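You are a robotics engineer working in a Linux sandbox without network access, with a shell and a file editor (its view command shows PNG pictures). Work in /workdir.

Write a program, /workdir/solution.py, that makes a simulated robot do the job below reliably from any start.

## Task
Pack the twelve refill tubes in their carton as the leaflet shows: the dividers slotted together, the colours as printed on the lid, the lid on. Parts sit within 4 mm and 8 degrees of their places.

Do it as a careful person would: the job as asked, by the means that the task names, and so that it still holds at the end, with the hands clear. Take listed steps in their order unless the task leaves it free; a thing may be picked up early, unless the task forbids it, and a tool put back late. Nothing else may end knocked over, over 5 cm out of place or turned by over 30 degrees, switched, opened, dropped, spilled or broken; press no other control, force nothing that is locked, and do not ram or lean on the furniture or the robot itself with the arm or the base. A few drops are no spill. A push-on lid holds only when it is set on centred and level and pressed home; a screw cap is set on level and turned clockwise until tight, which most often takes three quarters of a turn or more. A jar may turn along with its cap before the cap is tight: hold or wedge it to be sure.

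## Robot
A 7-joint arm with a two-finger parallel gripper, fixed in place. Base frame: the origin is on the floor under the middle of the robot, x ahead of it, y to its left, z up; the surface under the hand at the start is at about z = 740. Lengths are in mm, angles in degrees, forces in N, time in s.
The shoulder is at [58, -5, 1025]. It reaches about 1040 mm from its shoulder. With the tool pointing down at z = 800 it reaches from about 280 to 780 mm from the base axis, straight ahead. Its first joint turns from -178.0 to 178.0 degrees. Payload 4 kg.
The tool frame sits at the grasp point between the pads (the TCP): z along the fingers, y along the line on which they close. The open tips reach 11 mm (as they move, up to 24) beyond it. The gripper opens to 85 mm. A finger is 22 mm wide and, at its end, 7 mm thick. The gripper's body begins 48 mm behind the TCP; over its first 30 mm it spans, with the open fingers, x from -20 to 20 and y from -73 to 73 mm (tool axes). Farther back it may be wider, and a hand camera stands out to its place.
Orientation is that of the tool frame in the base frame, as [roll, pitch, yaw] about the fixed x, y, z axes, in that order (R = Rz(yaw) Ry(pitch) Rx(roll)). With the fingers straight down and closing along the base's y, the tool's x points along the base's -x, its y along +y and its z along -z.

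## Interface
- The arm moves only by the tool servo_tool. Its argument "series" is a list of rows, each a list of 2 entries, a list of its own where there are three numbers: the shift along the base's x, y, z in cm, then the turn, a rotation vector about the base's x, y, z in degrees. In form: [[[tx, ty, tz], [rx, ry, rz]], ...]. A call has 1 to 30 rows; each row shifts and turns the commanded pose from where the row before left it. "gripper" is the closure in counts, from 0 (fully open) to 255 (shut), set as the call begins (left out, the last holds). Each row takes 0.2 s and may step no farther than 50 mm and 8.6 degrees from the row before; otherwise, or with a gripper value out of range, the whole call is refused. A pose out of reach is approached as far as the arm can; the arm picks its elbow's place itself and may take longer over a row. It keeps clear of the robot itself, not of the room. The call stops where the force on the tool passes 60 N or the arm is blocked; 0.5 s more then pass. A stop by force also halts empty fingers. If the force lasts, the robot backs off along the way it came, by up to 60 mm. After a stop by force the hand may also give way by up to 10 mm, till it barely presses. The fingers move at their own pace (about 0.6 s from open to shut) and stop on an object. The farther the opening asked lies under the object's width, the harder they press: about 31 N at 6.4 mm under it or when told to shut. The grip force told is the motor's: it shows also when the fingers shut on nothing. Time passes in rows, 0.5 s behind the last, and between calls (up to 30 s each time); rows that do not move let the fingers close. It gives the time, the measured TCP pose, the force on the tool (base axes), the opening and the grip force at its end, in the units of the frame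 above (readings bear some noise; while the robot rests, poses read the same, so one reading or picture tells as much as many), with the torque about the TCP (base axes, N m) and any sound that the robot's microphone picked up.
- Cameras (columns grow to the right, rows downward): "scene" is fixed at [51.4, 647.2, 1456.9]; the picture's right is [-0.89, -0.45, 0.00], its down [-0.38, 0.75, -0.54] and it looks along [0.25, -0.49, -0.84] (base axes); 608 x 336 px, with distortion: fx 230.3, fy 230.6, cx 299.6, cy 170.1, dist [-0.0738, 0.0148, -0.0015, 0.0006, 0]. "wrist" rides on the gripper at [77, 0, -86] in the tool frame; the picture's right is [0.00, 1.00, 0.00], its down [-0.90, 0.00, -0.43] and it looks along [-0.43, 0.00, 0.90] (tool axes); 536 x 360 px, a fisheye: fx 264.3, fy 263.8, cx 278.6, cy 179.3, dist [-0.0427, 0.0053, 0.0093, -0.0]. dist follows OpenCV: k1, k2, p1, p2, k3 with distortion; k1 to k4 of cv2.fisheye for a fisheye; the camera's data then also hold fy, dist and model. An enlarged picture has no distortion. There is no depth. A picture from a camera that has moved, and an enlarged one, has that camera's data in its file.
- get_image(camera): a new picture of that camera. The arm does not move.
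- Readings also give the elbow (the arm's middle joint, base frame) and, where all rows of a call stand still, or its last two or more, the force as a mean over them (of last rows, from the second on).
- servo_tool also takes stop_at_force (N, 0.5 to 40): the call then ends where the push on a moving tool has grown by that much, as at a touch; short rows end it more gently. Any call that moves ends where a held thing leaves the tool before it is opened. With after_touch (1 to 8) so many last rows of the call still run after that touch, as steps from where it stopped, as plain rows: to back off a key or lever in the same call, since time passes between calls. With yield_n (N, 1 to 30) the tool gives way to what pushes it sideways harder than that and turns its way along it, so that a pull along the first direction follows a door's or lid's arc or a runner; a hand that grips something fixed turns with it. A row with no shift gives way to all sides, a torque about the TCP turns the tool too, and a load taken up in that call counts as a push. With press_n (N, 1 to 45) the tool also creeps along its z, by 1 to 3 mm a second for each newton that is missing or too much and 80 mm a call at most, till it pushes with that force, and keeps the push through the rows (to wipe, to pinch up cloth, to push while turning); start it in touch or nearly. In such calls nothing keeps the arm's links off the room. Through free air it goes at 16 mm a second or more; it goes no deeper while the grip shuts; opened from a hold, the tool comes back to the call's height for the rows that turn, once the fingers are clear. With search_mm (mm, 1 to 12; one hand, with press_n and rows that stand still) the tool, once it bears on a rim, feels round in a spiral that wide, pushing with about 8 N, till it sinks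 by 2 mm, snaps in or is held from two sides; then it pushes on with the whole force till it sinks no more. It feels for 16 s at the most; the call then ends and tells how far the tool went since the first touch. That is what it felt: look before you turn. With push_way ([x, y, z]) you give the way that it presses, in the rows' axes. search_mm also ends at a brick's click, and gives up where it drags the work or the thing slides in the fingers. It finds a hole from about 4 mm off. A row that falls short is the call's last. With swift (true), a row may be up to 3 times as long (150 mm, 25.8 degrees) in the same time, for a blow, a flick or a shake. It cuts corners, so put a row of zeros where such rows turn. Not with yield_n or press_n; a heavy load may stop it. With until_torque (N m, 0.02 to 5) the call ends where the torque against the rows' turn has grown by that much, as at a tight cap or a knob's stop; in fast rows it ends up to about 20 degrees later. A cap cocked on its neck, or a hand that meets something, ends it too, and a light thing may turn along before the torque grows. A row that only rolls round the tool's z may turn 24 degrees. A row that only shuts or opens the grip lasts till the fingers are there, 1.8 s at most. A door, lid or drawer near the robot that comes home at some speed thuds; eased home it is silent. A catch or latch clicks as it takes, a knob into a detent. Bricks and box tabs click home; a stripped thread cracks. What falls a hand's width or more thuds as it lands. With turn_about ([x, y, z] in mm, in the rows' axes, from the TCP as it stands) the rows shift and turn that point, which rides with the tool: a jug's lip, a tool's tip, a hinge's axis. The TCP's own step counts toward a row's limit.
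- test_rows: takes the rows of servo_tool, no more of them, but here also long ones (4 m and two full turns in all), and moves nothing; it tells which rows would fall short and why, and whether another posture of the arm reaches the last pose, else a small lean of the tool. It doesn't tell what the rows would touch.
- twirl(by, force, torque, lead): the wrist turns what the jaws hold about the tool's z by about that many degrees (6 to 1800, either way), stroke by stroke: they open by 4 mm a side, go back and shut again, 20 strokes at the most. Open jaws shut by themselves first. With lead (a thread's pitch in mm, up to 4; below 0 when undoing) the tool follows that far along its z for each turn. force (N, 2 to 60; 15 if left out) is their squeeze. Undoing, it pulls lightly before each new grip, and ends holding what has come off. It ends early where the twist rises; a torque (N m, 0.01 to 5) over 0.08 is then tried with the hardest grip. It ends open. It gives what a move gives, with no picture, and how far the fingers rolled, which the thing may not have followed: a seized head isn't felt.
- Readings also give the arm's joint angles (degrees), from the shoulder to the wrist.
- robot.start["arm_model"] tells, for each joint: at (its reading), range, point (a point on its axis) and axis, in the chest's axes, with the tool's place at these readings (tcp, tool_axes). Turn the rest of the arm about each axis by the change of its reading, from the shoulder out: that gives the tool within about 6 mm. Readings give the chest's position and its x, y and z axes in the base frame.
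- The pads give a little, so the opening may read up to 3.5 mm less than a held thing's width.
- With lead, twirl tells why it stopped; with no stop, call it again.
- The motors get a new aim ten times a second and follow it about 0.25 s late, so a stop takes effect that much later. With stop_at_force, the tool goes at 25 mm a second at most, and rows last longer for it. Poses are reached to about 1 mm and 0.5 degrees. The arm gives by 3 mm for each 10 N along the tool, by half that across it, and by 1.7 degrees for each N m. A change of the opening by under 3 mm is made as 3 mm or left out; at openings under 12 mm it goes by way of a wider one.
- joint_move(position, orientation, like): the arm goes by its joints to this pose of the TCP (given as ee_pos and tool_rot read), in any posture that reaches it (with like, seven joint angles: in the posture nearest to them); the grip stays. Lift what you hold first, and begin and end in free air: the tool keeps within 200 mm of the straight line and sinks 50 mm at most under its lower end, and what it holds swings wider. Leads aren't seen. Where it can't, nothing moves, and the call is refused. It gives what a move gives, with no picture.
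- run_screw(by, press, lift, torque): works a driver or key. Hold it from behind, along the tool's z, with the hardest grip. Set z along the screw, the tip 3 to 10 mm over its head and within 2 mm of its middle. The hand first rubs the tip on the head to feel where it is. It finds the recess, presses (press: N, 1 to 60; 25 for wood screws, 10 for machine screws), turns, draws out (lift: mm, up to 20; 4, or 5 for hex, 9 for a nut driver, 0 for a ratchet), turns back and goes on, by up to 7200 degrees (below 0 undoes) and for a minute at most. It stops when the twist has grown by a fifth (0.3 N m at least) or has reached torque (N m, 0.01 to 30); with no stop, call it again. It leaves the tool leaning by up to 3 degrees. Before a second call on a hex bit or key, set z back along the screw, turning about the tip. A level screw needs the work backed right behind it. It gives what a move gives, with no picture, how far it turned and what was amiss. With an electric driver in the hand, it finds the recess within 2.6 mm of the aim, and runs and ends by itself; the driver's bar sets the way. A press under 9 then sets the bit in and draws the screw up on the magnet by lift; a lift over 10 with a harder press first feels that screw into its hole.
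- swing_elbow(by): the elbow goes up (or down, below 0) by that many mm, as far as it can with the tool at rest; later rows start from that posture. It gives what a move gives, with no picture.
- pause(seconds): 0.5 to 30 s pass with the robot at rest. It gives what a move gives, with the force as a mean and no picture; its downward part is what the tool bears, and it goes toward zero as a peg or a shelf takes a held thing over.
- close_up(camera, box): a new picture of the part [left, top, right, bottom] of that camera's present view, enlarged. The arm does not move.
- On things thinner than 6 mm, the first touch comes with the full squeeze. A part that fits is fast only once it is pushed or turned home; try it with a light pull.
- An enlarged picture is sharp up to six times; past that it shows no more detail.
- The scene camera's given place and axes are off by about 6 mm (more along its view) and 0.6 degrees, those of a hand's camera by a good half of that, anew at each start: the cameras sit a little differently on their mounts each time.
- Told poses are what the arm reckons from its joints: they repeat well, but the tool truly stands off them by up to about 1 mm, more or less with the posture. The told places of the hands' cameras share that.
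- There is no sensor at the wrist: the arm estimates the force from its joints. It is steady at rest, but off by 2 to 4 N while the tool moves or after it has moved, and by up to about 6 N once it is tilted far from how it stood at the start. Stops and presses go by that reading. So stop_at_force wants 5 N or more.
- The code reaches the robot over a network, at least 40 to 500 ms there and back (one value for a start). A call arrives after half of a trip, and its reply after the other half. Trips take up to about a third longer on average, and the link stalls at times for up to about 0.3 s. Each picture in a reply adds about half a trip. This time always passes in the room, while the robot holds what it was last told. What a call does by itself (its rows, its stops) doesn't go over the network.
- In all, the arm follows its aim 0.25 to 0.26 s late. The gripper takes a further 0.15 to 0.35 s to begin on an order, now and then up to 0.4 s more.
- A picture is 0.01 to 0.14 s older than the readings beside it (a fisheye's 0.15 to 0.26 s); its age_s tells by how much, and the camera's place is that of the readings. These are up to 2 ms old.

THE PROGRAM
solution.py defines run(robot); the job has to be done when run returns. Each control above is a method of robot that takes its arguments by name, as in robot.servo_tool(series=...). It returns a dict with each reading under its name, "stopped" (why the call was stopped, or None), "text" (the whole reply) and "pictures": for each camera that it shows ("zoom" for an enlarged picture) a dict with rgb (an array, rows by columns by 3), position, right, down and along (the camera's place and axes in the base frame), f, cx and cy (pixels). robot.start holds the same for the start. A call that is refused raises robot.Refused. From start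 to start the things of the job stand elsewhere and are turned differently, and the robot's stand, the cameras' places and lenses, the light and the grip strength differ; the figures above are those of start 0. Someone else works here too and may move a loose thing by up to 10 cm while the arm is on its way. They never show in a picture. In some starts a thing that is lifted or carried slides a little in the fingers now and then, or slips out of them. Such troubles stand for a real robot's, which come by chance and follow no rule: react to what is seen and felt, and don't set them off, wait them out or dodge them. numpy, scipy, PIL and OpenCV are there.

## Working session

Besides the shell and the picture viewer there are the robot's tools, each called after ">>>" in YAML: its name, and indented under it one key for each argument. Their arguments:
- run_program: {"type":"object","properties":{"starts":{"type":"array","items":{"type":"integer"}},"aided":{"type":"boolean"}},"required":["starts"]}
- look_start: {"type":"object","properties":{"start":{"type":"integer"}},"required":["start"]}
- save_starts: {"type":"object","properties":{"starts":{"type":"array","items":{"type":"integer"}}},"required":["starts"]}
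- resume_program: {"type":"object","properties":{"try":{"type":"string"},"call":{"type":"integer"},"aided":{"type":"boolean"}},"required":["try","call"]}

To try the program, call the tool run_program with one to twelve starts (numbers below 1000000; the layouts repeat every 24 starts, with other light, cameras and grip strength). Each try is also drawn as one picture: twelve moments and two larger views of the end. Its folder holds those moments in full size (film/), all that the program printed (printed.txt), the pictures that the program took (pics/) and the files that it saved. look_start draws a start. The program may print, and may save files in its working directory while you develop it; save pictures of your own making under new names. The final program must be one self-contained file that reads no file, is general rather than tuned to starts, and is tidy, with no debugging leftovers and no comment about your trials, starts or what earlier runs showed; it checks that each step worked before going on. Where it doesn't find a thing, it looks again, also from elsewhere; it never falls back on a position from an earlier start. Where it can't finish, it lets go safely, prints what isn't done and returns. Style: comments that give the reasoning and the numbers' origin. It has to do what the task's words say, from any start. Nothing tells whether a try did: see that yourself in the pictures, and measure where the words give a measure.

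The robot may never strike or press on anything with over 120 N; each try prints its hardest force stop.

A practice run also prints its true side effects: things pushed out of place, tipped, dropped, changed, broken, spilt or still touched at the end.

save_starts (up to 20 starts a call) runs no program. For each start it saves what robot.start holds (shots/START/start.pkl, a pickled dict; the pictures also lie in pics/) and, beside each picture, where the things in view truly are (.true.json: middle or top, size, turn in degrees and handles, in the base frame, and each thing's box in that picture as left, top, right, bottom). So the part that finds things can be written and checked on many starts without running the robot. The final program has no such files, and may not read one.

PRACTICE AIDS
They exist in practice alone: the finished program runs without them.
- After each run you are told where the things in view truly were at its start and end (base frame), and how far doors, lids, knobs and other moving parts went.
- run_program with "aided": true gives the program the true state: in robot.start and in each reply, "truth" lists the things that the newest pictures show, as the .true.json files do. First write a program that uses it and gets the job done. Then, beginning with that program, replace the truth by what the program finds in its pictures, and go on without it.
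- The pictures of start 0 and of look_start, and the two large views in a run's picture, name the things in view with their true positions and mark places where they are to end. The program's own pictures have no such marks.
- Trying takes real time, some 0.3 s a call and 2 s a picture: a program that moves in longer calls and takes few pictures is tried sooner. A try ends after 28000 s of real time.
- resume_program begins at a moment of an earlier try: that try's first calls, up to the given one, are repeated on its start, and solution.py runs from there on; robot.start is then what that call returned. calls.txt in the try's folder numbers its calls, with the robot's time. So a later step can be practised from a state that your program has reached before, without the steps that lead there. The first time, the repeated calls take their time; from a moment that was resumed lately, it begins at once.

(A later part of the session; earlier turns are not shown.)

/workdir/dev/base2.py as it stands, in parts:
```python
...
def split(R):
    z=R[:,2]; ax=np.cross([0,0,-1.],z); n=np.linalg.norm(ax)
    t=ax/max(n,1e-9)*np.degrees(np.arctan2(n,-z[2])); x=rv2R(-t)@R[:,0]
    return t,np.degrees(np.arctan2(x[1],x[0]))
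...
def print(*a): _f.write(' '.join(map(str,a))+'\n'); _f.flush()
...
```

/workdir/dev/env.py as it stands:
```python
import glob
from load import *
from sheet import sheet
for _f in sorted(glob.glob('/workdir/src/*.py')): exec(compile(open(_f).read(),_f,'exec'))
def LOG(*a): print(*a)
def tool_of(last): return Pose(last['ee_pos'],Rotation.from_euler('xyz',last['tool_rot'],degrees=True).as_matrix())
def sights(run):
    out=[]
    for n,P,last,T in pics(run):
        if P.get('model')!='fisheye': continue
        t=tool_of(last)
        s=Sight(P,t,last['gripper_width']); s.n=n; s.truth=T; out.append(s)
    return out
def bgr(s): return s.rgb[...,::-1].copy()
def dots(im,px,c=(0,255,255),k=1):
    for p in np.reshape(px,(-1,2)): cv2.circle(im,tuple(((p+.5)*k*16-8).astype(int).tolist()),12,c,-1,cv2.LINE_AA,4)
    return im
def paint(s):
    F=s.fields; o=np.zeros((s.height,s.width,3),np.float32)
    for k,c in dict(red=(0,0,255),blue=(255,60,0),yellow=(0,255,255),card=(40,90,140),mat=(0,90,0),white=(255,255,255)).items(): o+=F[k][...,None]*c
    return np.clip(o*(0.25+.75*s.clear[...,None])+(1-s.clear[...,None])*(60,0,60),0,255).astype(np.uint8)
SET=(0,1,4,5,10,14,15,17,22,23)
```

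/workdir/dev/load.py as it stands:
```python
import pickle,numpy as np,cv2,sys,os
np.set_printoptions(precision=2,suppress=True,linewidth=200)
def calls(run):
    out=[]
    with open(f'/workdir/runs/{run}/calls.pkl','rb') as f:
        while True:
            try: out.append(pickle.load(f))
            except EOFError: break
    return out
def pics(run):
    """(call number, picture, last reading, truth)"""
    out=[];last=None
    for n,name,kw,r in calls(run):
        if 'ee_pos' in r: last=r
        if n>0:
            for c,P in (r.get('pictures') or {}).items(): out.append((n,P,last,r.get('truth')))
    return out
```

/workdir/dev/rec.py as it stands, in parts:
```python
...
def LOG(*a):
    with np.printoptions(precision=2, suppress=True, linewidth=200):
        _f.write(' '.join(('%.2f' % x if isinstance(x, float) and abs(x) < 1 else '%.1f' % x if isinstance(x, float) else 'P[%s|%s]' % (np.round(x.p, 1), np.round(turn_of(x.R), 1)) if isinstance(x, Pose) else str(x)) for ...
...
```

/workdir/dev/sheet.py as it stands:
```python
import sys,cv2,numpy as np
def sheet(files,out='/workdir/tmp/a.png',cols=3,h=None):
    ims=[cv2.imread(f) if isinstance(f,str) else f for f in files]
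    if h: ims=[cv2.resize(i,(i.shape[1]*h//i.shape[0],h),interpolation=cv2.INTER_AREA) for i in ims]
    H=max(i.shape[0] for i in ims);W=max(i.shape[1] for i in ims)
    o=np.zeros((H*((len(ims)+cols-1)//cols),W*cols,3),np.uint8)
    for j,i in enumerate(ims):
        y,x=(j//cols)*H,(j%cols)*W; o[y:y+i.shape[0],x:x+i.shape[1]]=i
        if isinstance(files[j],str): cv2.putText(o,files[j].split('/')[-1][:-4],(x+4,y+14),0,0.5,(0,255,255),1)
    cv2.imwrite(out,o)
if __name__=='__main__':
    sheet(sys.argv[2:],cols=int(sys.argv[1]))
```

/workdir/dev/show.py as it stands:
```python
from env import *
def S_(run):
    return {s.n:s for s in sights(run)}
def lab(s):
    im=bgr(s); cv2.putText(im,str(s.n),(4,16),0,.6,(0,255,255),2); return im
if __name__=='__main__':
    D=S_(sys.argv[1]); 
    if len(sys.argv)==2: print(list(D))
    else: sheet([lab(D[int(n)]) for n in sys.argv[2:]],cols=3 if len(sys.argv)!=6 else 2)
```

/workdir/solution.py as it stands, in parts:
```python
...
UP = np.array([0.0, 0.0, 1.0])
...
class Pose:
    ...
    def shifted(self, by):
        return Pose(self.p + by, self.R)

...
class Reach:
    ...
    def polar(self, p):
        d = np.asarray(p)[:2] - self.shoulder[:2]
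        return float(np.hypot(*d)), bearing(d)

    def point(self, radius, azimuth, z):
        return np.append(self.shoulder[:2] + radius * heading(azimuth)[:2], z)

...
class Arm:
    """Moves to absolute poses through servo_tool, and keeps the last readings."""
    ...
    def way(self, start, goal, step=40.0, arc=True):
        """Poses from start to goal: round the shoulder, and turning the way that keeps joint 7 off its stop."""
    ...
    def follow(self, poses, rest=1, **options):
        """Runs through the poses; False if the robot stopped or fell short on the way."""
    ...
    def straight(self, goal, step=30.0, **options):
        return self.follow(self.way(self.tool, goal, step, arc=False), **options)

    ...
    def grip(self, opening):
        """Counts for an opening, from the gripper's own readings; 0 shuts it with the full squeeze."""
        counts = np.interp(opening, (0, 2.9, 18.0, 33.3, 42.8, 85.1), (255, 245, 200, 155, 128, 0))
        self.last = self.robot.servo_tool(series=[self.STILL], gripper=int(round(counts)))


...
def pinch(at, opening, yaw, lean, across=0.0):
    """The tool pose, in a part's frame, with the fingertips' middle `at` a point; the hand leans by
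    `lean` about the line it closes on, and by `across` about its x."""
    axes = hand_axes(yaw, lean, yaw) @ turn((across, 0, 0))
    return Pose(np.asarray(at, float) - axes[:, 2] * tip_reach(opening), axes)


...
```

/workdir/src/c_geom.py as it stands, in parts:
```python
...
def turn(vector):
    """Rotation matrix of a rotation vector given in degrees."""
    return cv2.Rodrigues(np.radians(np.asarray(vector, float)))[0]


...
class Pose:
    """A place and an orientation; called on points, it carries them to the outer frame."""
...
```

```bash
cd /workdir; echo == 5; grep -v 'get_image' runs/014_start5/log.txt | cut -c1-190 | sed -n '/TAKE red/,$p' | head -60; echo == 23; grep -v '^  #' runs/014_start23/log.txt | cut -c1-200 | grep -i -A1 'lid\|mount' | head -24
```

```text
== 5
TAKE red tube P[[ 326.9 -105.6  770.8]|[0. 0. 0.]] 0.62 [0. 0. 0.]
  #111 servo 1 grip=112 t228 577.9 182.6 852.7 | 179 0 96 F 1 0 0 w 48.0 g0 q 8 44 -20 80 16 58 64 
  #112 servo 18  t232 326.9 -105.5 861.1 | -179 0 -20 F 0 0 0 w 48.0 g0 q -14 15 9 131 -4 34 7 
  fit red tube [-0.04  0.9   0.  ] [0. 0. 0.] [21 15 14] [21 15 14] True
  fit red tube [ 3.9  -0.51  0.  ] [0. 0. 0.] [12 16 14] [21 16 14] True
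  fit red tube [-0.96  0.56  0.  ] [0. 0. 0.] [20 16 13] [20 16 14] True
  fit red tube [-0.01  8.98  0.  ] [0. 0. 0.] [19 17 13] [19 17 14] True
  #114 servo 2  t234 326.7 -106.4 861.1 | -179 0 -19 F 0 0 0 w 48.0 g0 q -14 15 9 130 -4 34 7 
  #115 servo 13 stop=8 t237 326.5 -106.6 813.5 | 179 0 -20 F 0 0 -1 w 48.0 g0 q -15 22 7 134 -6 23 8 
  fit red tube [-0.01 -0.42  0.  ] [0. 0. 0.] [ 7 16 14] [21 16 14] False
PRINT Again: the red tube was not between the fingers
TAKE red tube P[[346.9  25.4 770.8]|[0. 0. 0.]] 0.59 [0. 0. 0.]
  #117 servo 9  t240 347.4 26.1 859.9 | 180 0 10 F 0 -1 0 w 48.0 g0 q 4 15 -1 130 0 33 4 
  fit red tube [2.04 0.57 0.  ] [0. 0. 0.] [21 16 13] [21 16 14] True
  fit red tube [-1.12  1.72  0.  ] [0. 0. 0.] [18 16 13] [20 16 14] True
  fit red tube [-4.25 -8.92  0.  ] [0. 0. 0.] [10 17 11] [10 17 11] True
  fit yellow tube [-1.52  9.32  0.  ] [0. 0. 0.] [20 17 14] [20 17 14] True
  #119 servo 2  t242 347.5 25.8 859.7 | -179 0 10 F 0 -1 0 w 48.0 g0 q 3 15 -1 130 0 34 5 
  #120 servo 13 stop=8 t245 345.7 25.4 813.0 | -180 0 10 F 0 -1 0 w 48.0 g0 q 4 23 0 134 0 22 4 
  fit red tube [-0.15 -0.11  0.  ] [0. 0. 0.] [ 9 16 13] [21 16 14] False
PRINT Again: the red tube was not between the fingers
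TAKE red tube P[[ 326.6 -105.5  770.8]|[0. 0. 0.]] 0.63 [0. 0. 0.]
  #122 servo 9  t248 326.1 -105.4 860.5 | 179 0 -20 F 0 0 -1 w 48.0 g0 q -13 15 9 130 -3 34 6 
  fit red tube [0.1  0.71 0.  ] [0. 0. 0.] [21 15 12] [21 15 14] True
  fit red tube [ 2.   -0.71  0.  ] [0. 0. 0.] [12 15 14] [21 15 14] True
  fit red tube [-0.83  0.4   0.  ] [0. 0. 0.] [20 16 13] [20 16 14] True
  fit red tube [-1.88  8.79  0.  ] [0. 0. 0.] [19 17 13] [19 17 14] True
  #124 servo 2  t250 327.3 -105.8 860.7 | -179 0 -19 F 1 0 0 w 48.0 g0 q -14 15 9 130 -4 34 7 
  #125 servo 13 stop=8 t253 325.6 -106.3 812.6 | 180 0 -19 F 0 0 1 w 48.0 g0 q -16 22 7 134 -7 22 10 
  fit red tube [-0.05 -0.17  0.  ] [0. 0. 0.] [ 8 16 12] [21 16 14] False
PRINT Again: the red tube was not between the fingers
TAKE red tube P[[346.7  25.2 770.8]|[0. 0. 0.]] 0.60 [0. 0. 0.]
  #127 servo 9  t256 347.2 25.6 859.3 | -179 0 9 F 1 0 0 w 48.0 g0 q 3 15 -1 130 0 34 4 
  fit red tube [1.82 0.95 0.  ] [0. 0. 0.] [20 16 14] [20 16 14] True
  fit red tube [0.75 1.94 0.  ] [0. 0. 0.] [18 16 12] [20 16 14] True
  fit red tube [-4.44 -8.76  0.  ] [0. 0. 0.] [10 17 11] [10 17 11] True
  fit red tube [-2.43 -2.59  0.  ] [0. 0. 0.] [2 1 4] [19 17 14] False
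  fit yellow tube [-1.63  7.8   0.  ] [0. 0. 0.] [20 17 14] [20 17 14] True
  #129 servo 2  t257 346.0 26.4 859.6 | 179 0 10 F 0 0 -1 w 48.0 g0 q 4 15 -1 130 0 33 4 
  #130 servo 13 stop=8 t261 346.2 26.0 812.8 | -179 0 9 F 0 0 -1 w 48.0 g0 q 4 23 0 133 0 23 4 
  fit red tube [ 0.23 -0.38  0.  ] [0. 0. 0.] [12 16 12] [21 16 14] True
  #132 servo 1 grip=255 t263 346.3 25.9 813.0 | -179 0 9 F 0 0 0 w 31.7 g24 q 4 23 0 133 0 23 4 
  #133 servo 8  t265 345.9 25.8 901.4 | -179 0 9 F 0 0 -1 w 31.7 g24 q 3 9 -1 126 0 43 4 
  #134 servo 9  t267 444.9 88.5 1003.9 | 179 -15 14 F -1 1 0 w 0.00 g19 q 7 4 -4 112 0 48 1 heard: thud | stopped in row 6: the held thing left the tool; the commanded pose is now the measur
PRINT Again: the red tube slipped out of the fingers
TAKE red tube P[[ 326.3 -105.5  770.8]|[0. 0. 0.]] 0.64 [0. 0. 0.]
  #135 servo 1 grip=112 t268 445.1 88.8 1004.3 | 179 -15 14 F -1 0 0 w 47.7 g0 q 7 4 -4 112 0 48 1 
  #136 servo 9  t271 325.7 -106.3 859.2 | 179 0 -19 F 2 0 0 w 47.7 g0 q -13 15 10 131 -4 33 7 
  fit red tube [0.34 0.61 0.  ] [0. 0. 0.] [21 15 12] [21 15 14] True
  fit red tube [ 2.3  -0.81  0.  ] [0. 0. 0.] [12 16 14] [21 16 14] True
  fit red tube [-0.42  0.11  0.  ] [0. 0. 0.] [20 16 13] [20 16 14] True
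  #138 servo 2  t273 327.2 -105.5 859.3 | 179 0 -19 F 0 0 0 w 47.7 g0 q -13 15 10 130 -4 34 7 
  #139 servo 13 stop=8 t276 326.1 -106.6 813.9 | 179 0 -19 F 0 0 1 w 47.7 g0 q -15 22 8 134 -7 23 10 
  fit red tube [-0.2   0.07  0.  ] [0. 0. 0.] [ 7 16 12] [21 16 14] False
PRINT Again: the red tube was not between the fingers
PRINT Not done: a red tube could not be put in
real 370.9 cpu 18.9
== 23
mount [-2.54  2.34  1.22 -0.03 -0.36 -0.17] P[[ 460.4 -510.8  741.8]|[  0.    0.  176.6]] (array([344, 318, 147, 183]), array([345, 370, 163, 185]))
search lid P[[ 766.1 -620.1  768.8]|[ 0.  0. 88.]] 0.87
  fit lid [0.58 1.38 0.  ] [0.   0.   0.98] [35 36 31 33 33 24 32 29 10 12 24 24] [36 36 36 36 34 24 33 36 36 34 24 24] False
search short divider P[[ 698.6 -335.1  791.8]|[ 0.  0. 80.]] 0.71
--
search lid P[[ 346.5 -649.6  768.8]|[  0.   0. 176.]] 0.13
search lid P[[ 765.8 -530.   768.8]|[ 0.  0. 88.]] 0.20
search lid P[[-186.  -458.4  768.8]|[0. 0. 4.]] 0.04
search lid P[[ 796.6 -187.2  768.8]|[  0.   0. 160.]] 0.00
search lid P[[ -93.8 -882.8  768.8]|[ 0.  0. 92.]] 0.19
search lid P[[ 766.6 -530.7  768.8]|[ 0.  0. 88.]] 0.20
search lid P[[-178.3 -441.7  768.8]|[  0.   0. 172.]] 0.02
search lid P[[680.6 -72.7 768.8]|[  0.   0. 112.]] 0.00
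search lid P[[ 333.2 -642.2  768.8]|[0. 0. 0.]] 0.08
search lid P[[ 566.6 -176.5  768.8]|[ 0.  0. 96.]] 0.01
search lid P[[ 766.7 -485.   768.8]|[ 0.  0. 88.]] 0.01
search lid P[[ 702.6 -617.6  768.8]|[ 0.  0. 88.]] 0.32
search lid P[[ 243.9 -666.9  768.8]|[  0.   0. 108.]] 0.12
search lid P[[ 259.6 -653.6  768.8]|[  0.   0. 144.]] 0.09
PRINT Not done: the lid was not found
real 171.4 cpu 21.4
```

```bash
cd /workdir && echo == 1; cat runs/014_start1/log.txt | cut -c1-190 | sed -n '/TAKE lid/,$p' | head -22; echo == 22; cat runs/014_start22/log.txt | cut -c1-190 | sed -n '/TAKE lid/,$p' | head -12;  echo == 4; cat runs/014_start4/log.txt | cut -c1-190 | sed -n '/PUT long/,$p' | head -22
```

```text
== 1
TAKE lid P[[158.6 856.1 767.7]|[  0.    0.  136.9]] 15.8 [ 6. 40.  0.]
  #295 servo 30  t535 172.0 613.0 873.4 | -175 25 4 F 1 0 0 w 37.5 g0 q 66 56 -3 53 -22 78 -59 
  #296 servo 16  t540 168.4 842.5 879.8 | -172 40 -43 F 2 0 0 w 37.5 g0 q 72 73 4 22 -41 63 -105 
  #297 get_image wrist
  fit lid [11.91  5.89  0.  ] [ 0.   0.  -3.9] [0 0 0 0 0 0 0 1 1 0 2 1] [ 0 12 12 12 12 12  0 12 12 12 12 12] False
  #298 servo 30  t547 121.9 537.0 1045.7 | -179 -28 71 F 2 0 0 w 37.5 g0 q 87 14 0 97 10 41 -21 
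  #299 servo 8  t549 130.5 616.8 1061.8 | 179 -35 83 F 1 0 0 w 37.5 g0 q 80 20 -4 89 3 35 -3 
  #300 get_image wrist
search lid P[[145.3 931.4 767.7]|[  0.   0. 140.]] 0.94
  fit lid [0.45 1.73 0.  ] [ 0.    0.   -1.58] [12 12 12 12 12 12 12 12  8  8 12 12] [12 12 12 12 12 12 12 12 12 12 12 12] True
TAKE lid P[[143.8 930.3 767.7]|[  0.    0.  138.4]] 28.4 [17. 41.  0.]
  #301 servo 30  t556 148.4 766.5 906.5 | -162 31 -28 F 2 0 0 w 37.5 g0 q 74 54 1 55 -35 49 -88 
  #302 servo 9  t559 163.6 900.8 884.6 | -158 39 -41 F 2 0 0 w 37.5 g0 q 78 72 9 25 -39 47 -109 
  #303 get_image wrist
  fit lid [-0.72  0.41  0.  ] [ 0.    0.   -0.08] [ 0 12 12 12 12 12  0 12 10  9  9 12] [ 0 12 12 12 12 12  0 12 12 12 12 12] True
  #304 servo 2  t560 164.4 899.4 884.6 | -159 40 -42 F 2 0 1 w 37.5 g0 q 77 72 8 25 -40 47 -109 
  #305 servo 23 stop=8 t565 164.2 900.0 796.4 | -159 39 -41 F 2 0 1 w 37.5 g0 q 77 78 5 28 -41 40 -103 
  #306 get_image wrist
  fit lid [-0.85  1.53  0.  ] [0.   0.   0.15] [11 11  4  0  0  0 12 12  8  0  0  0] [12 12  6  0  0  0 12 12 12  8 12 12] False
PRINT Again: the lid was not between the fingers
  #307 servo 30  t572 119.1 600.1 1001.4 | -174 -12 45 F 0 0 0 w 37.5 g0 q 88 32 4 71 1 63 -40 
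  #308 servo 14  t575 116.1 617.2 1059.6 | 179 -34 85 F 2 0 0 w 37.5 g0 q 80 20 -6 88 4 35 -3 
== 22
TAKE lid P[[347.2 865.1 767.1]|[  0.    0.  133.7]] 24.8 [17. 41.  0.]
  #333 servo 30  t617 324.5 605.3 874.5 | -166 27 -1 F 1 3 1 w 37.5 g0 q 57 60 13 47 -41 82 -45 
  #334 servo 16  t621 351.2 847.8 882.5 | -159 39 -46 F 0 1 3 w 37.5 g0 q 65 75 21 18 -56 57 -100 
  #335 get_image wrist
  fit lid [-0.01  1.04  0.  ] [ 0.    0.   -0.03] [ 0  7 12 12 12 12  0  9 10  9  9 12] [ 0  7 12 12 12 12  0  9 12 12 12 12] True
  #336 servo 2  t622 350.3 847.3 883.8 | -158 40 -46 F 1 2 2 w 37.5 g0 q 65 75 21 21 -57 56 -99 
  #337 servo 23 stop=8 t627 350.3 847.9 796.2 | -159 39 -46 F 1 4 5 w 37.5 g0 q 65 80 18 22 -58 50 -93 
  #338 get_image wrist
  fit lid [-0.44  0.18  0.  ] [ 0.    0.   -0.14] [ 5 10 10  2  0  0 12 12  3  0  0  0] [ 7 12 10  2  0  0 12 12 12  9 12 12] False
PRINT Again: the lid was not between the fingers
  #339 servo 30  t634 248.1 563.0 1005.2 | -175 -14 37 F 0 1 3 w 37.5 g0 q 88 31 24 75 -9 60 -27 
  #340 servo 13  t638 254.7 588.0 1058.9 | 179 -34 72 F 0 0 3 w 37.5 g0 q 76 20 6 89 -3 35 3 
== 4
PUT long divider 0.01 0 0.00
  #105 servo 15  t197 295.8 503.6 876.5 | 180 -8 38 F 0 0 -1 w 2.8 g31 q 74 37 12 86 -4 48 -23 
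  #106 get_image wrist
HELD 106 long divider P[[316.2 519.7 868.8]|[-0.   0.1 38.2]]
  fit carton [ 0.22 -0.31  0.  ] [0. 0. 0.] [27 27  0  0] [27 27  0  0] False
  #107 servo 9  t200 277.0 439.3 1060.8 | 179 -28 63 F 0 1 -1 w 2.8 g31 q 69 6 6 103 -1 41 1 
  #108 get_image wrist
search carton P[[316.6 519.7 740.5]|[ 0.   0.  37.5]] 0.49
  fit carton [-0.5   0.46  0.  ] [0.   0.   0.74] [31 37 12 20] [31 37 12 24] True
PUT long divider 0.01 0 0.00
  #109 servo 9  t204 295.3 503.2 874.9 | -179 -8 38 F 0 0 -3 w 2.8 g31 q 74 37 12 87 -4 48 -24 
  #110 get_image wrist
HELD 110 long divider P[[315.8 519.3 867.3]|[ 0.3 -0.1 38.1]]
  fit carton [ 1.33 -0.71  0.  ] [0.   0.   0.03] [27 27  0  0] [27 27  0  0] False
  #111 servo 10  t206 276.3 439.4 1061.7 | 179 -28 63 F 0 1 -1 w 2.8 g31 q 68 6 5 103 -1 42 1 
  #112 get_image wrist
search carton P[[315.9 519.7 740.5]|[ 0.   0.  37.5]] 0.52
  fit carton [-0.03  0.16  0.  ] [0.   0.   0.77] [31 37 12 24] [31 37 12 24] True
PUT long divider 0.01 0 0.00
  #113 servo 9  t210 295.0 503.2 875.5 | -179 -8 38 F 0 0 -1 w 2.8 g31 q 74 37 11 87 -4 48 -23 
  #114 get_image wrist
HELD 114 long divider P[[315.3 519.4 867.9]|[ 0.3  0.  38.5]]
```

```bash
cd /workdir/dev && cat > show2.py <<'E'
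from show import *
# show2.py RUN:n,n RUN:n ...
ims=[]
for a in sys.argv[1:]:
    r,ns=a.split(':'); D=S_(r)
    ims+=[lab(D[int(n)]) for n in ns.split(',')]
sheet(ims,cols=3 if len(ims)!=4 else 2)
E
python3 show2.py 014_start5:116,137 014_start1:303,306 014_start4:106 014_start22:338; cd ..; grep -v '^  #' runs/014_start0/log.txt | cut -c1-160 | grep -n -B6 -A3 'PRINT' | head -70
```

```text
112-  fit carton [ 0.03 -0.14  0.  ] [ 0.    0.   -0.03] [43 15 13 24] [43 15 13 24] True
113-  fit blue tube [-1.8   0.61  0.  ] [0. 0. 0.] [17] [20] True
114-placed [0.61 1.8  0.  ]
115-TAKE yellow tube P[[828.5 396.8 769.7]|[0. 0. 0.]] 10.6 [ -0. -30.   0.]
116-  fit yellow tube [-1.32  0.45  0.  ] [0. 0. 0.] [36  0  0] [36  0  0] True
117-  fit yellow tube [-0.23 -0.4   0.  ] [0. 0. 0.] [36  0  0] [36  0  0] True
118:PRINT Again: the yellow tube slipped out of the fingers
119-TAKE yellow tube P[[607.1 112.3 769.7]|[0. 0. 0.]] 2.5 [0. 0. 0.]
120-  fit blue tube [ 1.4  -0.51  0.  ] [0. 0. 0.] [19 15 14] [19 17 14] True
121-  fit blue tube [-0.87 -2.    0.  ] [0. 0. 0.] [19 17 13] [19 17 14] True
--
183-search carton P[[471.2 503.2 739.7]|[  0.   0. 135.]] 0.52
184-  fit carton [-0.6 -0.   0. ] [ 0.    0.   -1.23] [43 13 24 24] [43 16 24 24] True
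185-PUT blue tube 7.1 200 12.0
186-HELD 223 blue tube P[[411.6 597.2 858.1]|[  0.2   0.1 -26.4]]
187-  fit blue tube [ 1.05 -1.89  1.74] [-0.    1.79  0.  ] [11 15  6] [11 16  8] True
188-  fit carton [1.13 3.67 0.  ] [ 0.    0.   -0.45] [20 34  0  1] [24 34  0  1] False
189:PRINT Again: the carton was not where it had been seen
190-TAKE blue tube P[[560.2 215.9 769.7]|[ 0.  0. 20.]] 1.1 [0. 0. 0.]
191-  fit blue tube [-1.15  1.09  0.  ] [0. 0. 0.] [21 15 14] [21 15 14] True
192-  fit blue tube [0.78 0.29 0.  ] [0. 0. 0.] [21 15 14] [21 15 14] True
--
206-placed [-0.84  0.82  0.  ]
207-TAKE blue tube P[[668.2  12.3 769.7]|[0. 0. 0.]] 6.4 [0. 0. 0.]
208-  fit blue tube [-2.36 -1.39  0.  ] [0. 0. 0.] [20 16 14] [20 16 14] True
209-  fit yellow tube [ 2.12 -1.68  0.  ] [0. 0. 0.] [2 0 0] [36  0  0] False
210-  fit blue tube [-0.14 -0.1   0.  ] [0. 0. 0.] [21 15 10] [21 16 14] True
211-PUT blue tube 6.7 200 13.0
212:PRINT Again: the blue tube slipped out of the fingers
213-TAKE blue tube P[[628.9 297.2 769.7]|[0. 0. 0.]] 6.4 [0. 0. 0.]
214-  fit red tube [2.21 0.83 0.  ] [0. 0. 0.] [20 16 12] [20 16 14] True
215-  fit blue tube [ 0.05 -1.84  0.  ] [0. 0. 0.] [21 15 13] [21 16 14] True
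```

View /workdir/tmp/a.png

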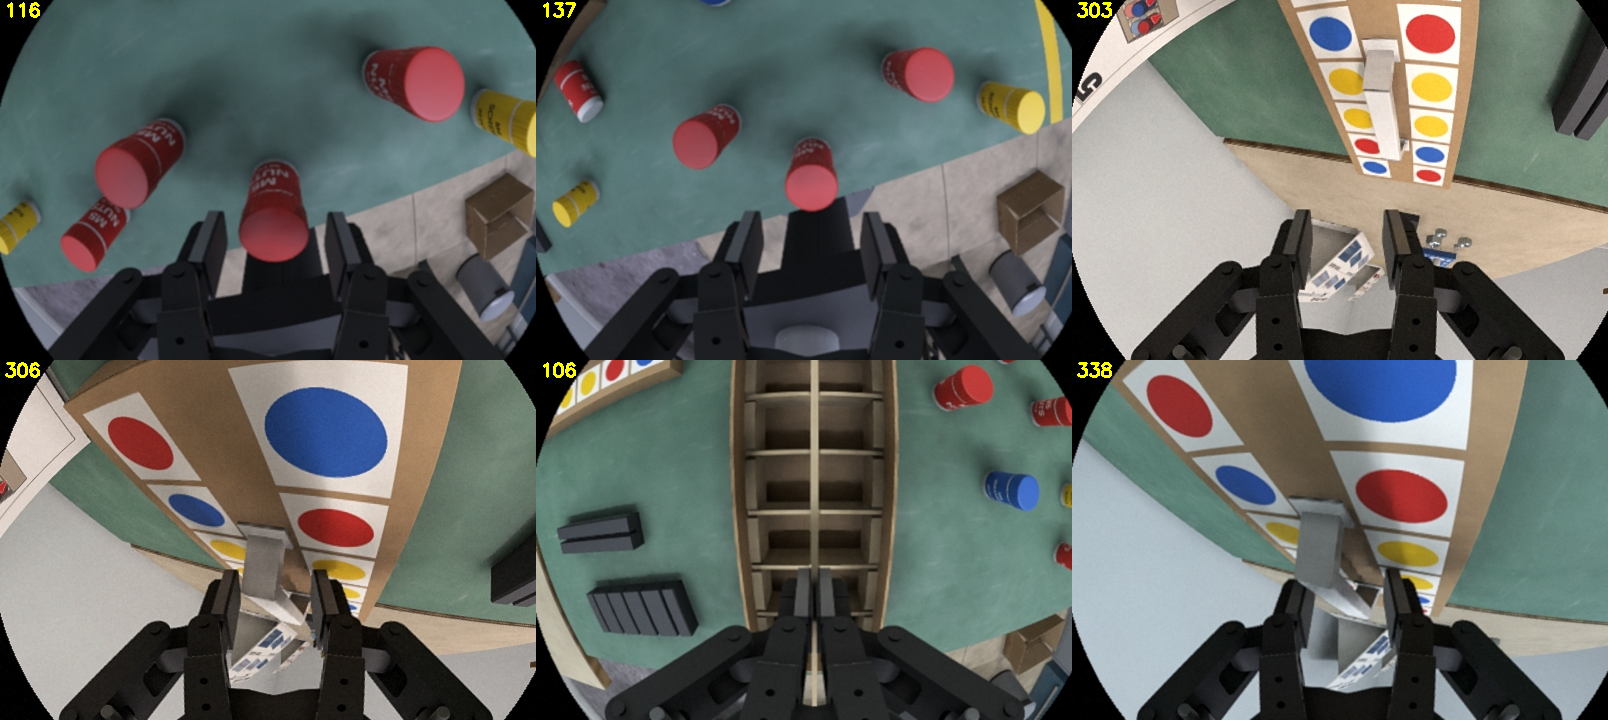

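```bash
cd /workdir && grep -h -B4 'left the tool' runs/014_start0/log.txt runs/012_start18/log.txt | grep '^  #' | cut -c1-170; cd dev; cat > slide.py <<'E'
from env import *
import re
for run in sys.argv[1:]:
    C={n:r for n,_,_,r in calls(run)}
    out=[]
    for l in open(f'/workdir/runs/{run}/log.txt'):
        m=re.match(r'HELD (\d+) (.*) P\[\[(.*)\]\|\[(.*)\]\]',l)
        if not m: continue
        n=int(m[1]); p=np.array(m[3].split(),float); R=turn(np.array(m[4].split(),float))
        name=m[2]; P=Pose(p,R)
        c=P((0,0,-20)) if 'divider' in name else p
        T=[t for t in C[n].get('truth',[]) if name.split()[0] in t['name'] and 'holder' not in t['name']]
        if not T: out.append(f'{n}:{name[:5]} -'); continue
        t=min(T,key=lambda t:np.linalg.norm(np.array(t['centre'])-c))
        d=(np.array(t['centre'])-c)@R
        if np.linalg.norm(d)>40: out.append(f'{n}:{name[:5]} -'); continue
        out.append(f"{n}:{name[:5]} {np.round(d).astype(int).tolist()} t{t['tilt']}")
    print(run,' | '.join(out).replace(', ',','))
E
python3 slide.py 014_start{0,1,4,5,22}
```

```text
  #148 servo 15 stop=8 t284 818.3 388.6 808.6 | -180 -30 39 F 2 -1 0 w 47.5 g0 q 24 71 0 34 -9 45 20 
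  #149 get_image wrist
  #150 servo 1 grip=255 t285 818.3 388.6 808.6 | -180 -30 39 F 2 -1 0 w 31.5 g31 q 24 71 0 34 -9 45 20 
  #151 servo 8  t288 817.9 389.1 896.6 | -180 -30 39 F 2 0 -2 w 0.00 g16 q 24 67 0 27 -9 56 18 stopped in row 8: the held thing left the tool; the commanded pose is now t
  #253 servo 1 grip=255 t499 667.7 13.2 811.9 | -179 0 0 F 1 0 0 w 31.5 g30 q 2 52 4 67 -4 59 1 
  #254 servo 8  t501 668.1 13.7 899.5 | -179 0 0 F 2 2 -3 w 31.5 g30 q 3 47 4 60 -3 71 1 
  #255 servo 13  t504 622.0 249.6 900.2 | -179 0 -15 F 2 1 -1 w 0.00 g23 q 27 48 7 59 -6 72 -35 stopped in row 7: the held thing left the tool; the commanded pose is now 
  #66 servo 2  t159 38.5 552.2 863.1 | 180 0 64 F 0 0 0 w 16.6 g0 q 93 42 1 78 -1 58 -26 
  #67 servo 18 stop=8.0 t164 39.2 551.8 798.7 | 180 0 64 F 0 0 1 w 16.6 g0 q 92 47 1 82 -1 50 -26 
  #68 servo 1 grip=255 t165 39.2 551.9 798.8 | 180 0 64 F 0 0 1 w 2.9 g37 q 92 47 1 82 -1 50 -26 
  #69 servo 8  t167 39.0 552.0 854.3 | 180 0 64 F 0 0 -1 w 0.00 g34 q 92 43 1 79 0 57 -27 stopped in row 5: the held thing left the tool; the commanded pose is now the me
014_start0 31:short [0,0,0] t0 | 46:short [1,0,0] t0 | 61:short [0,0,1] t0 | 76:short [0,0,1] t0 | 91:short [0,0,0] t1 | 106:long  [1,0,0] t0 | 121:red t [0,-1,0] t1 | 138:blue  [0,-1,0] t0 | 161:yello - | 176:yello [0,0,0] t0 | 181:yello [-5,1,-12] t10 | 196:red t - | 211:blue  [0,-1,1] t0 | 215:blue  [0,-1,1] t0 | 219:blue  [0,-2,0] t0 | 223:blue  [0,-1,0] t0 | 241:blue  [0,-1,0] t0 | 265:blue  - | 280:red t [0,-1,0] t0 | 296:yello [0,1,0] t0 | 311:yello [1,0,0] t0 | 326:blue  [1,0,1] t0 | 341:red t [0,0,1] t0 | 356:lid -
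014_start1 31:short [0,0,-1] t0 | 46:short [0,0,-1] t0 | 61:short [1,0,-1] t0 | 76:short [0,0,-1] t0 | 91:short [0,-1,-1] t0 | 107:long  [0,0,-1] t0 | 122:red t [-1,0,0] t0 | 137:blue  [0,0,-1] t0 | 152:yello [1,-1,-1] t0 | 167:yello [-1,0,-1] t0 | 182:red t [1,0,0] t0 | 197:blue  [-1,-1,-1] t0 | 214:blue  - | 229:red t - | 244:yello - | 259:yello [0,-1,-1] t0 | 274:blue  [-1,-1,-1] t0 | 289:red t [0,0,-1] t1
014_start4 31:short [0,0,-1] t0 | 46:short [0,0,0] t0 | 61:short [0,0,0] t0 | 76:short [1,0,-1] t0 | 91:short [0,0,0] t0 | 106:long  [0,0,-1] t0 | 110:long  [-1,0,0] t0 | 114:long  [0,1,-1] t0 | 118:long  [0,0,-1] t0 | 134:long  [1,1,0] t0 | 138:long  [1,0,-1] t0 | 142:long  [1,0,0] t0 | 146:long  [1,1,-1] t0 | 162:long  [0,0,0] t0 | 166:long  [0,0,-1] t0 | 170:long  [0,0,0] t1 | 174:long  [0,0,-1] t0 | 191:long  [1,0,0] t0 | 195:long  [1,0,0] t0 | 199:long  [1,0,0] t0 | 203:long  [0,0,0] t0 | 220:long  [1,0,-1] t0 | 224:long  [1,0,-1] t0 | 228:long  [1,0,-1] t0 | 232:long  [0,0,0] t0
014_start5 30:short [0,0,-1] t0 | 45:short [0,0,-1] t0 | 60:short [0,-1,0] t0 | 75:short [0,-1,-1] t0 | 90:short [0,-1,0] t0 | 105:long  [0,0,-1] t0
014_start22 30:short [0,0,0] t0 | 45:short [1,-1,1] t0 | 60:short [0,-1,0] t0 | 75:short [0,-1,1] t0 | 90:short [1,-1,0] t0 | 105:long  [0,-1,1] t0 | 120:red t - | 124:red t - | 141:blue  [1,0,-1] t0 | 156:yello - | 171:yello [0,0,0] t0 | 176:yello [-6,0,-15] t10 | 181:yello [-7,0,-15] t8 | 200:yello [0,-1,0] t0 | 205:yello [-6,0,-18] t11 | 220:red t [1,0,0] t0 | 235:blue  - | 252:blue  [-1,-1,-1] t0 | 267:red t [0,-1,0] t1 | 282:yello [0,-1,0] t0 | 297:yello [0,-1,1] t0 | 312:blue  [1,0,0] t0 | 327:red t [-2,0,0] t0
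```

```bash
cd /workdir && sed -n '/#168 /,/#212 /p' runs/014_start22/log.txt | grep -v get_im | cut -c1-150; echo; sed -n '/#174 /,/#186 /p' runs/014_start0/log.txt | grep -v get_im| cut -c1-150; cd dev;  python3 show2.py 014_start22:171,176,200 014_start0:176,181,211
```

```text
  #168 servo 1 grip=255 t308 725.6 143.1 813.1 | 179 0 10 F -1 0 3 w 32.1 g33 q 18 64 20 43 -18 74 6 
  #169 servo 8  t311 725.9 142.9 900.7 | 179 0 10 F 0 0 1 w 32.1 g32 q 17 60 22 34 -19 86 4 
PUT yellow tube 2.5 280 5.0
  #170 servo 13  t314 527.5 495.6 900.8 | -179 0 48 F 1 0 0 w 32.1 g32 q 50 60 16 34 -14 86 6 
HELD 171 yellow tube P[[527.7 495.2 857.8]|[ 0.4  0.2 48. ]]
  fit yellow tube [ 8.9   0.11 13.96] [-0.   11.22 -0.  ] [ 9 12  7] [10 15  8] True
  fit carton [ 0.93 -0.27  0.  ] [0.   0.   0.23] [43  8 19 24] [43  8 19 24] True
  #172 servo 3  t316 518.6 485.2 901.3 | 179 -11 48 F -1 1 3 w 32.1 g32 q 57 48 23 62 -20 60 13 
  #173 servo 26 stop=8 t321 518.7 486.3 817.0 | 179 -11 48 F 0 1 4 w 32.1 g33 q 56 53 20 68 -21 50 15 stopped in row 24: the force on the tool changed
left 17.1
  #174 servo 7  t323 518.2 485.7 885.2 | 179 -11 48 F 0 2 1 w 32.1 g32 q 56 49 21 64 -19 58 13 
PUT yellow tube 4.0 240 8.0
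  #175 servo 8  t326 514.1 494.7 884.1 | -179 -11 8 F 0 1 2 w 32.1 g32 q 65 53 35 59 -23 64 -28 
HELD 176 yellow tube P[[528.3 496.4 857.4]|[ 0.3 -0.2  8.5]]
  fit yellow tube [-1.51  0.29 -0.68] [-0.   -1.56  0.  ] [10 11  6] [10 15  8] True
  fit carton [-0.95  0.69  0.  ] [0.   0.   0.07] [39 30 24  4] [43 30 24  4] True
  #177 servo 2  t327 513.9 492.6 884.1 | 179 -11 8 F 0 1 0 w 32.1 g32 q 65 53 35 59 -22 64 -28 
  #178 servo 21 stop=8 t332 514.3 493.3 816.8 | -179 -11 8 F 1 1 3 w 31.6 g32 q 64 57 32 63 -24 56 -27 stopped in row 20: the force on the tool change
left 16.9
  #179 servo 7  t334 514.2 492.9 885.4 | -179 -11 8 F 0 2 0 w 31.6 g32 q 64 53 33 58 -21 64 -28 
PUT yellow tube 4.0 240 8.0
  #180 servo 2  t336 513.5 493.4 884.0 | -179 -11 8 F 0 1 3 w 31.6 g33 q 64 53 33 59 -21 64 -28 
HELD 181 yellow tube P[[527.5 495.  857.2]|[0.2 0.2 8.5]]
  fit yellow tube [-2.78  0.21 -2.2 ] [-0.   -0.68  0.  ] [10 11  6] [10 15  8] True
  fit carton [-0.14 -0.09  0.  ] [0.   0.   0.03] [37 29 24  5] [43 29 24  5] True
  #182 servo 2  t337 513.9 493.1 884.1 | 179 -11 8 F 0 1 0 w 31.6 g33 q 65 53 33 59 -21 64 -29 
  #183 servo 21 stop=8 t342 514.9 493.8 816.3 | 179 -11 8 F 0 0 2 w 31.6 g32 q 64 57 31 63 -22 56 -28 stopped in row 21: the force on the tool changed
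left 16.4
  #184 servo 7  t344 514.6 493.8 885.3 | -180 -11 8 F -1 0 0 w 31.6 g32 q 64 53 32 59 -20 64 -29 
PRINT Again: the yellow tube met something 16 mm short of its place
  #185 servo 13  t347 711.5 140.5 885.1 | 179 -11 10 F -1 0 2 w 31.6 g32 q 24 49 26 64 -23 58 12 
  #186 servo 2  t348 711.5 140.4 884.7 | 180 -11 10 F 0 1 0 w 31.6 g32 q 24 49 26 64 -23 59 12 
  #187 servo 23 stop=8 t353 712.0 140.8 813.1 | 179 -11 10 F -2 0 2 w 31.6 g32 q 23 54 23 69 -25 49 14 stopped in row 21: the force on the tool change
  #188 servo 1 grip=143 t354 711.8 140.4 813.0 | 180 -11 10 F 0 0 2 w 37.5 g0 q 23 54 24 68 -25 50 13 
TAKE yellow tube P[[725.6 142.4 770.1]|[ 0.   0.  10.3]] 2.5 [0. 0. 0.]
  #189 servo 1 grip=112 t356 711.9 140.4 813.2 | 180 -11 10 F 0 0 2 w 47.5 g0 q 23 54 24 68 -25 50 13 
  #190 servo 5  t357 725.6 142.2 859.2 | -179 0 10 F -1 0 1 w 47.5 g0 q 17 61 18 39 -16 80 4 
  fit red tube [-4.71 -1.84  0.  ] [0. 0. 0.] [1 0 2] [ 4 17 11] False
  fit yellow tube [-10.24  -2.62   0.  ] [0. 0. 0.] [20 16 14] [20 16 14] True
TAKE yellow tube P[[719.3 141.8 770.1]|[0. 0. 0.]] 2.5 [0. 0. 0.]
  #192 servo 2  t359 719.0 142.3 859.9 | 179 0 10 F 0 1 0 w 47.5 g0 q 17 60 18 41 -15 79 4 
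  fit red tube [-6.55 -3.47  0.  ] [0. 0. 0.] [ 5 17 11] [ 5 17 12] True
  fit yellow tube [-10.24  -2.43   0.  ] [0. 0. 0.] [21 16 14] [21 16 14] True
  #194 servo 2  t360 718.8 141.3 859.9 | 179 0 10 F 0 2 1 w 47.5 g0 q 17 60 18 41 -15 79 4 
  #195 servo 13 stop=8 t364 719.2 141.0 812.1 | -179 0 9 F 0 0 1 w 47.5 g0 q 17 63 17 45 -16 73 5 
  fit yellow tube [ 0.11 -0.5   0.  ] [0. 0. 0.] [20 16 14] [20 16 14] True
  #197 servo 1 grip=255 t365 719.3 140.9 812.5 | -179 0 9 F 0 0 2 w 31.6 g32 q 17 63 17 45 -16 73 5 
  #198 servo 8  t368 719.0 140.7 901.2 | -179 0 9 F 0 0 1 w 31.6 g33 q 16 59 17 37 -15 85 3 
PUT yellow tube 3.0 280 6.0
  #199 servo 13  t371 528.4 495.5 899.8 | -179 0 48 F 0 1 2 w 31.6 g32 q 49 60 12 33 -10 86 5 
HELD 200 yellow tube P[[528.1 495.9 857.4]|[ 0.1 -0.3 48.5]]
  fit yellow tube [10.58 -0.77 15.71] [ 0.   12.42 -0.  ] [ 8 11  5] [10 14  8] True
  fit carton [ 0.84 -0.31  0.  ] [0.   0.   0.07] [42  8 19 24] [43  8 19 24] True
  #201 servo 3  t373 517.3 482.9 899.6 | -179 -12 48 F 1 3 2 w 31.6 g32 q 54 47 17 64 -16 58 12 
  #202 servo 26 stop=8 t378 517.2 483.2 816.7 | -179 -12 48 F -1 0 1 w 31.6 g32 q 53 52 15 70 -18 47 14 stopped in row 24: the force on the tool chang
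left 19.8
  #203 servo 7  t380 517.3 483.3 881.9 | -179 -12 48 F 0 1 1 w 31.6 g32 q 53 47 16 66 -16 55 12 
PUT yellow tube 5.5 240 11.0
  #204 servo 8  t383 511.1 493.9 881.9 | -179 -12 8 F 0 1 1 w 31.6 g33 q 64 52 30 61 -18 61 -30 
HELD 205 yellow tube P[[526.8 496.  858.1]|[-0.   0.2  8.8]]
  fit yellow tube [-2.43  0.   -4.24] [-0.   -3.78 -0.  ] [10 13  5] [10 15  8] True
  fit carton [-0.58  1.5   0.  ] [0.   0.   0.31] [40 29 24  4] [43 29 24  4] True
  #206 servo 2  t384 515.4 492.4 881.9 | -179 -9 8 F 0 0 1 w 31.6 g33 q 61 53 28 55 -19 67 -29 
  #207 servo 19 stop=8 t389 516.2 492.7 816.6 | -179 -8 9 F -1 0 7 w 31.6 g32 q 61 58 28 59 -21 60 -27 
left 14.6
  #208 servo 1 grip=143 t390 516.1 492.7 816.6 | -179 -8 9 F 0 1 1 w 37.5 g0 q 61 58 28 59 -21 60 -27 
  #209 servo 5  t392 516.3 492.4 848.1 | -179 -8 9 F 1 1 2 w 37.5 g0 q 61 56 28 57 -20 63 -28 
  fit carton [0.23 0.26 0.  ] [ 0.    0.   -0.05] [43 14 24  1] [43 14 24  1] True
  fit yellow tube [0.18 0.3  0.  ] [0. 0. 0.] [14] [21] True
placed [ 0.17 -0.31  0.  ]
TAKE red tube P[[420.6 612.  770.1]|[0. 0. 0.]] 3.1 [  0. -10.   0.]
  #211 servo 1 grip=112 t394 516.1 492.4 847.7 | -179 -8 9 F 1 1 2 w 47.5 g0 q 61 56 28 57 -20 63 -28 
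  #212 servo 9  t396 417.6 609.2 861.1 | -179 -9 50 F 0 0 2 w 47.5 g0 q 66 57 17 49 -14 64 -2 

  #174 servo 8  t329 332.3 310.9 900.9 | 179 0 50 F 2 1 -2 w 31.9 g31 q 47 23 -2 105 1 50 0 
PUT yellow tube 2.5 280 5.0
  #175 servo 9  t332 468.7 532.6 900.8 | -179 0 53 F 1 0 -1 w 31.9 g30 q 52 58 0 37 0 84 0 
HELD 176 yellow tube P[[469.9 533.1 857.6]|[ 0.1  0.3 53.4]]
  fit yellow tube [ 7.46  0.31 11.93] [-0.    9.88 -0.  ] [ 7 14  5] [ 9 15  8] True
  fit carton [0.11 0.28 0.  ] [0.   0.   0.02] [42  9 19 24] [43  9 19 24] True
  #177 servo 3  t333 461.6 520.8 901.2 | 179 -9 53 F 0 -1 -2 w 31.9 g30 q 51 47 -1 62 1 60 0 
  #178 servo 25 stop=8 t338 461.3 521.4 818.5 | 180 -10 53 F 3 0 -2 w 31.9 g30 q 51 52 -1 68 1 49 0 stopped in row 23: the force on the tool changed b
left 16.5
  #179 servo 7  t341 461.1 520.4 887.8 | 180 -10 53 F 1 2 -2 w 31.9 g31 q 51 47 -1 64 1 58 0 
PUT yellow tube 2.6 230 5.0
  #180 servo 9  t344 456.1 532.4 886.5 | 179 -9 4 F 2 1 0 w 31.9 g30 q 62 52 14 55 -3 66 -49 
HELD 181 yellow tube P[[470.1 532.8 857.2]|[-0.   0.1  4. ]]
  fit yellow tube [-0.34 -0.22  0.45] [ 0.   -1.75  0.  ] [ 9 14  5] [10 15  8] True
  fit carton [-0.6  -0.07  0.  ] [ 0.    0.   -0.02] [38 30 24  0] [43 30 24  1] True
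  #182 servo 2  t345 456.8 531.5 886.7 | 179 -9 3 F 1 1 0 w 31.9 g30 q 62 51 14 55 -3 66 -49 
  #183 servo 22 stop=8 t350 456.6 531.0 816.7 | 179 -9 3 F 0 0 0 w 31.9 g31 q 62 56 13 60 -4 58 -50 stopped in row 21: the force on the tool changed b
left 14.7
  #184 servo 1 grip=143 t352 456.6 531.0 816.7 | 179 -9 3 F 0 0 0 w 37.6 g0 q 62 56 13 60 -4 58 -50 
  #185 servo 5  t353 456.1 530.9 852.2 | 179 -9 3 F 1 1 -2 w 37.6 g0 q 62 53 13 58 -3 62 -49 
```

View /workdir/tmp/a.png

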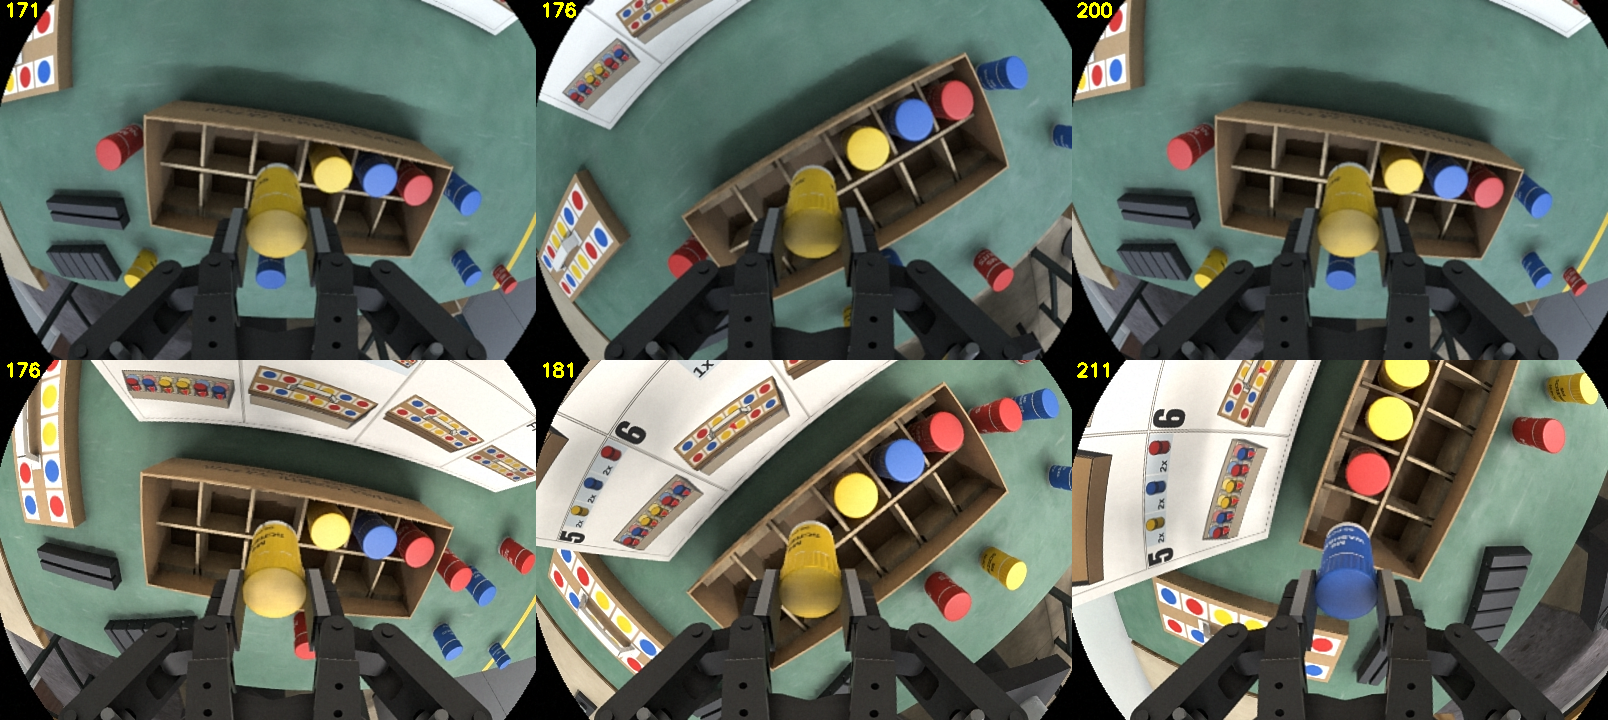

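```bash
cd /workdir && mkdir -p exp && cat > exp/lift.py <<'E'

def run(robot):
    arm = Arm(robot)
    T = robot.start['truth']
    def look():
        return robot.get_image(camera='wrist')['truth']
    tubes = [np.array(t['centre']) for t in T if 'refill tube' in t['name']]
    def free(c): return min(np.linalg.norm(np.array(t['centre'])[:2]-c[:2]) for t in T if np.linalg.norm(np.array(t['centre'])-c)>1)
    tubes = sorted([c for c in tubes if 400 < arm.reach.polar(c)[0] < 680], key=lambda c: -free(c))
    c = tubes.pop(0)
    for i in range(36):
        depth = 40
        r, a = arm.reach.polar(c)
        tool = Pose(c) * pinch((0, 0, 30 - depth), 32, a, 0)
        up = tool.shifted(UP * 110)
        arm.grip(46)
        if np.linalg.norm(arm.tool.p - tool.p) > 30:
            arm.follow(arm.way(arm.tool, up)); arm.straight(tool, step=15.0)
        else:
            arm.straight(tool)
        arm.grip(0)
        ok = arm.straight(up, step=15.0)
        ok = ok and arm.follow(arm.way(up, Pose(arm.reach.point(r - 40, a + 15, up.p[2]), up.R)) + arm.way(Pose(arm.reach.point(r - 40, a + 15, up.p[2]), up.R), up))
        tr = [t for t in look() if 'refill tube' in t['name']]
        b = arm.tool.p + c - tool.p
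        t = min(tr, key=lambda t: np.linalg.norm(np.array(t['centre']) - b))
        d = (np.array(t['centre']) - b) @ tool.R
        LOG('LIFT', i, ok, arm.opening, d, t['tilt'])
        if arm.opening < 20:
            if not tubes: return
            arm.straight(Pose((*arm.tool.p[:2], up.p[2]), arm.tool.R))
            c = tubes.pop(0)
            continue
        arm.straight(tool.shifted(UP * (d[2] + 8)), step=20.0)
        arm.straight(tool.shifted(UP * (d[2] - 1)), step=4.0, stop_at_force=8)
        arm.grip(46)
        if np.linalg.norm(d) > 2 or i % 4 == 3:
            tr = [t for t in look() if 'refill tube' in t['name']]
            t = min(tr, key=lambda t: np.linalg.norm(np.array(t['centre']) - c))
            c = np.array(t['centre'])
E
cat src/*.py exp/lift.py dev/rec.py > solution.py; sed -n '/#151 /,$p' runs/014_start0/log.txt | grep 'TAKE' | cut -c1-100
```

```text
TAKE yellow tube P[[607.1 112.3 769.7]|[0. 0. 0.]] 2.5 [0. 0. 0.]
TAKE yellow tube P[[333.6 312.3 769.7]|[0. 0. 0.]] 2.5 [0. 0. 0.]
TAKE red tube P[[712.2 290.1 769.7]|[0. 0. 0.]] 3.1 [  0. -10.   0.]
TAKE blue tube P[[560.5 215.7 769.7]|[0. 0. 0.]] 6.9 [0. 0. 0.]
TAKE blue tube P[[560.2 215.9 769.7]|[ 0.  0. 20.]] 1.1 [0. 0. 0.]
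TAKE blue tube P[[560.9 214.2 769.7]|[0. 0. 0.]] 1.1 [0. 0. 0.]
TAKE blue tube P[[668.2  12.3 769.7]|[0. 0. 0.]] 6.4 [0. 0. 0.]
TAKE blue tube P[[628.9 297.2 769.7]|[0. 0. 0.]] 6.4 [0. 0. 0.]
TAKE red tube P[[595.1 362.  769.7]|[0. 0. 0.]] 2.5 [0. 0. 0.]
TAKE yellow tube P[[813.7 405.5 769.7]|[0. 0. 0.]] 22.3 [  0. -40.   0.]
TAKE yellow tube P[[441.5 319.5 769.7]|[0. 0. 0.]] 2.5 [0. 0. 0.]
TAKE blue tube P[[648.7 196.5 769.7]|[0. 0. 0.]] 2.5 [0. 0. 0.]
TAKE red tube P[[408.9 390.5 769.7]|[0. 0. 0.]] 6.2 [0. 0. 0.]
TAKE lid P[[318.4 805.9 766.7]|[ 0.   0.  47.3]] 7.3 [  0. -30.   0.]
```

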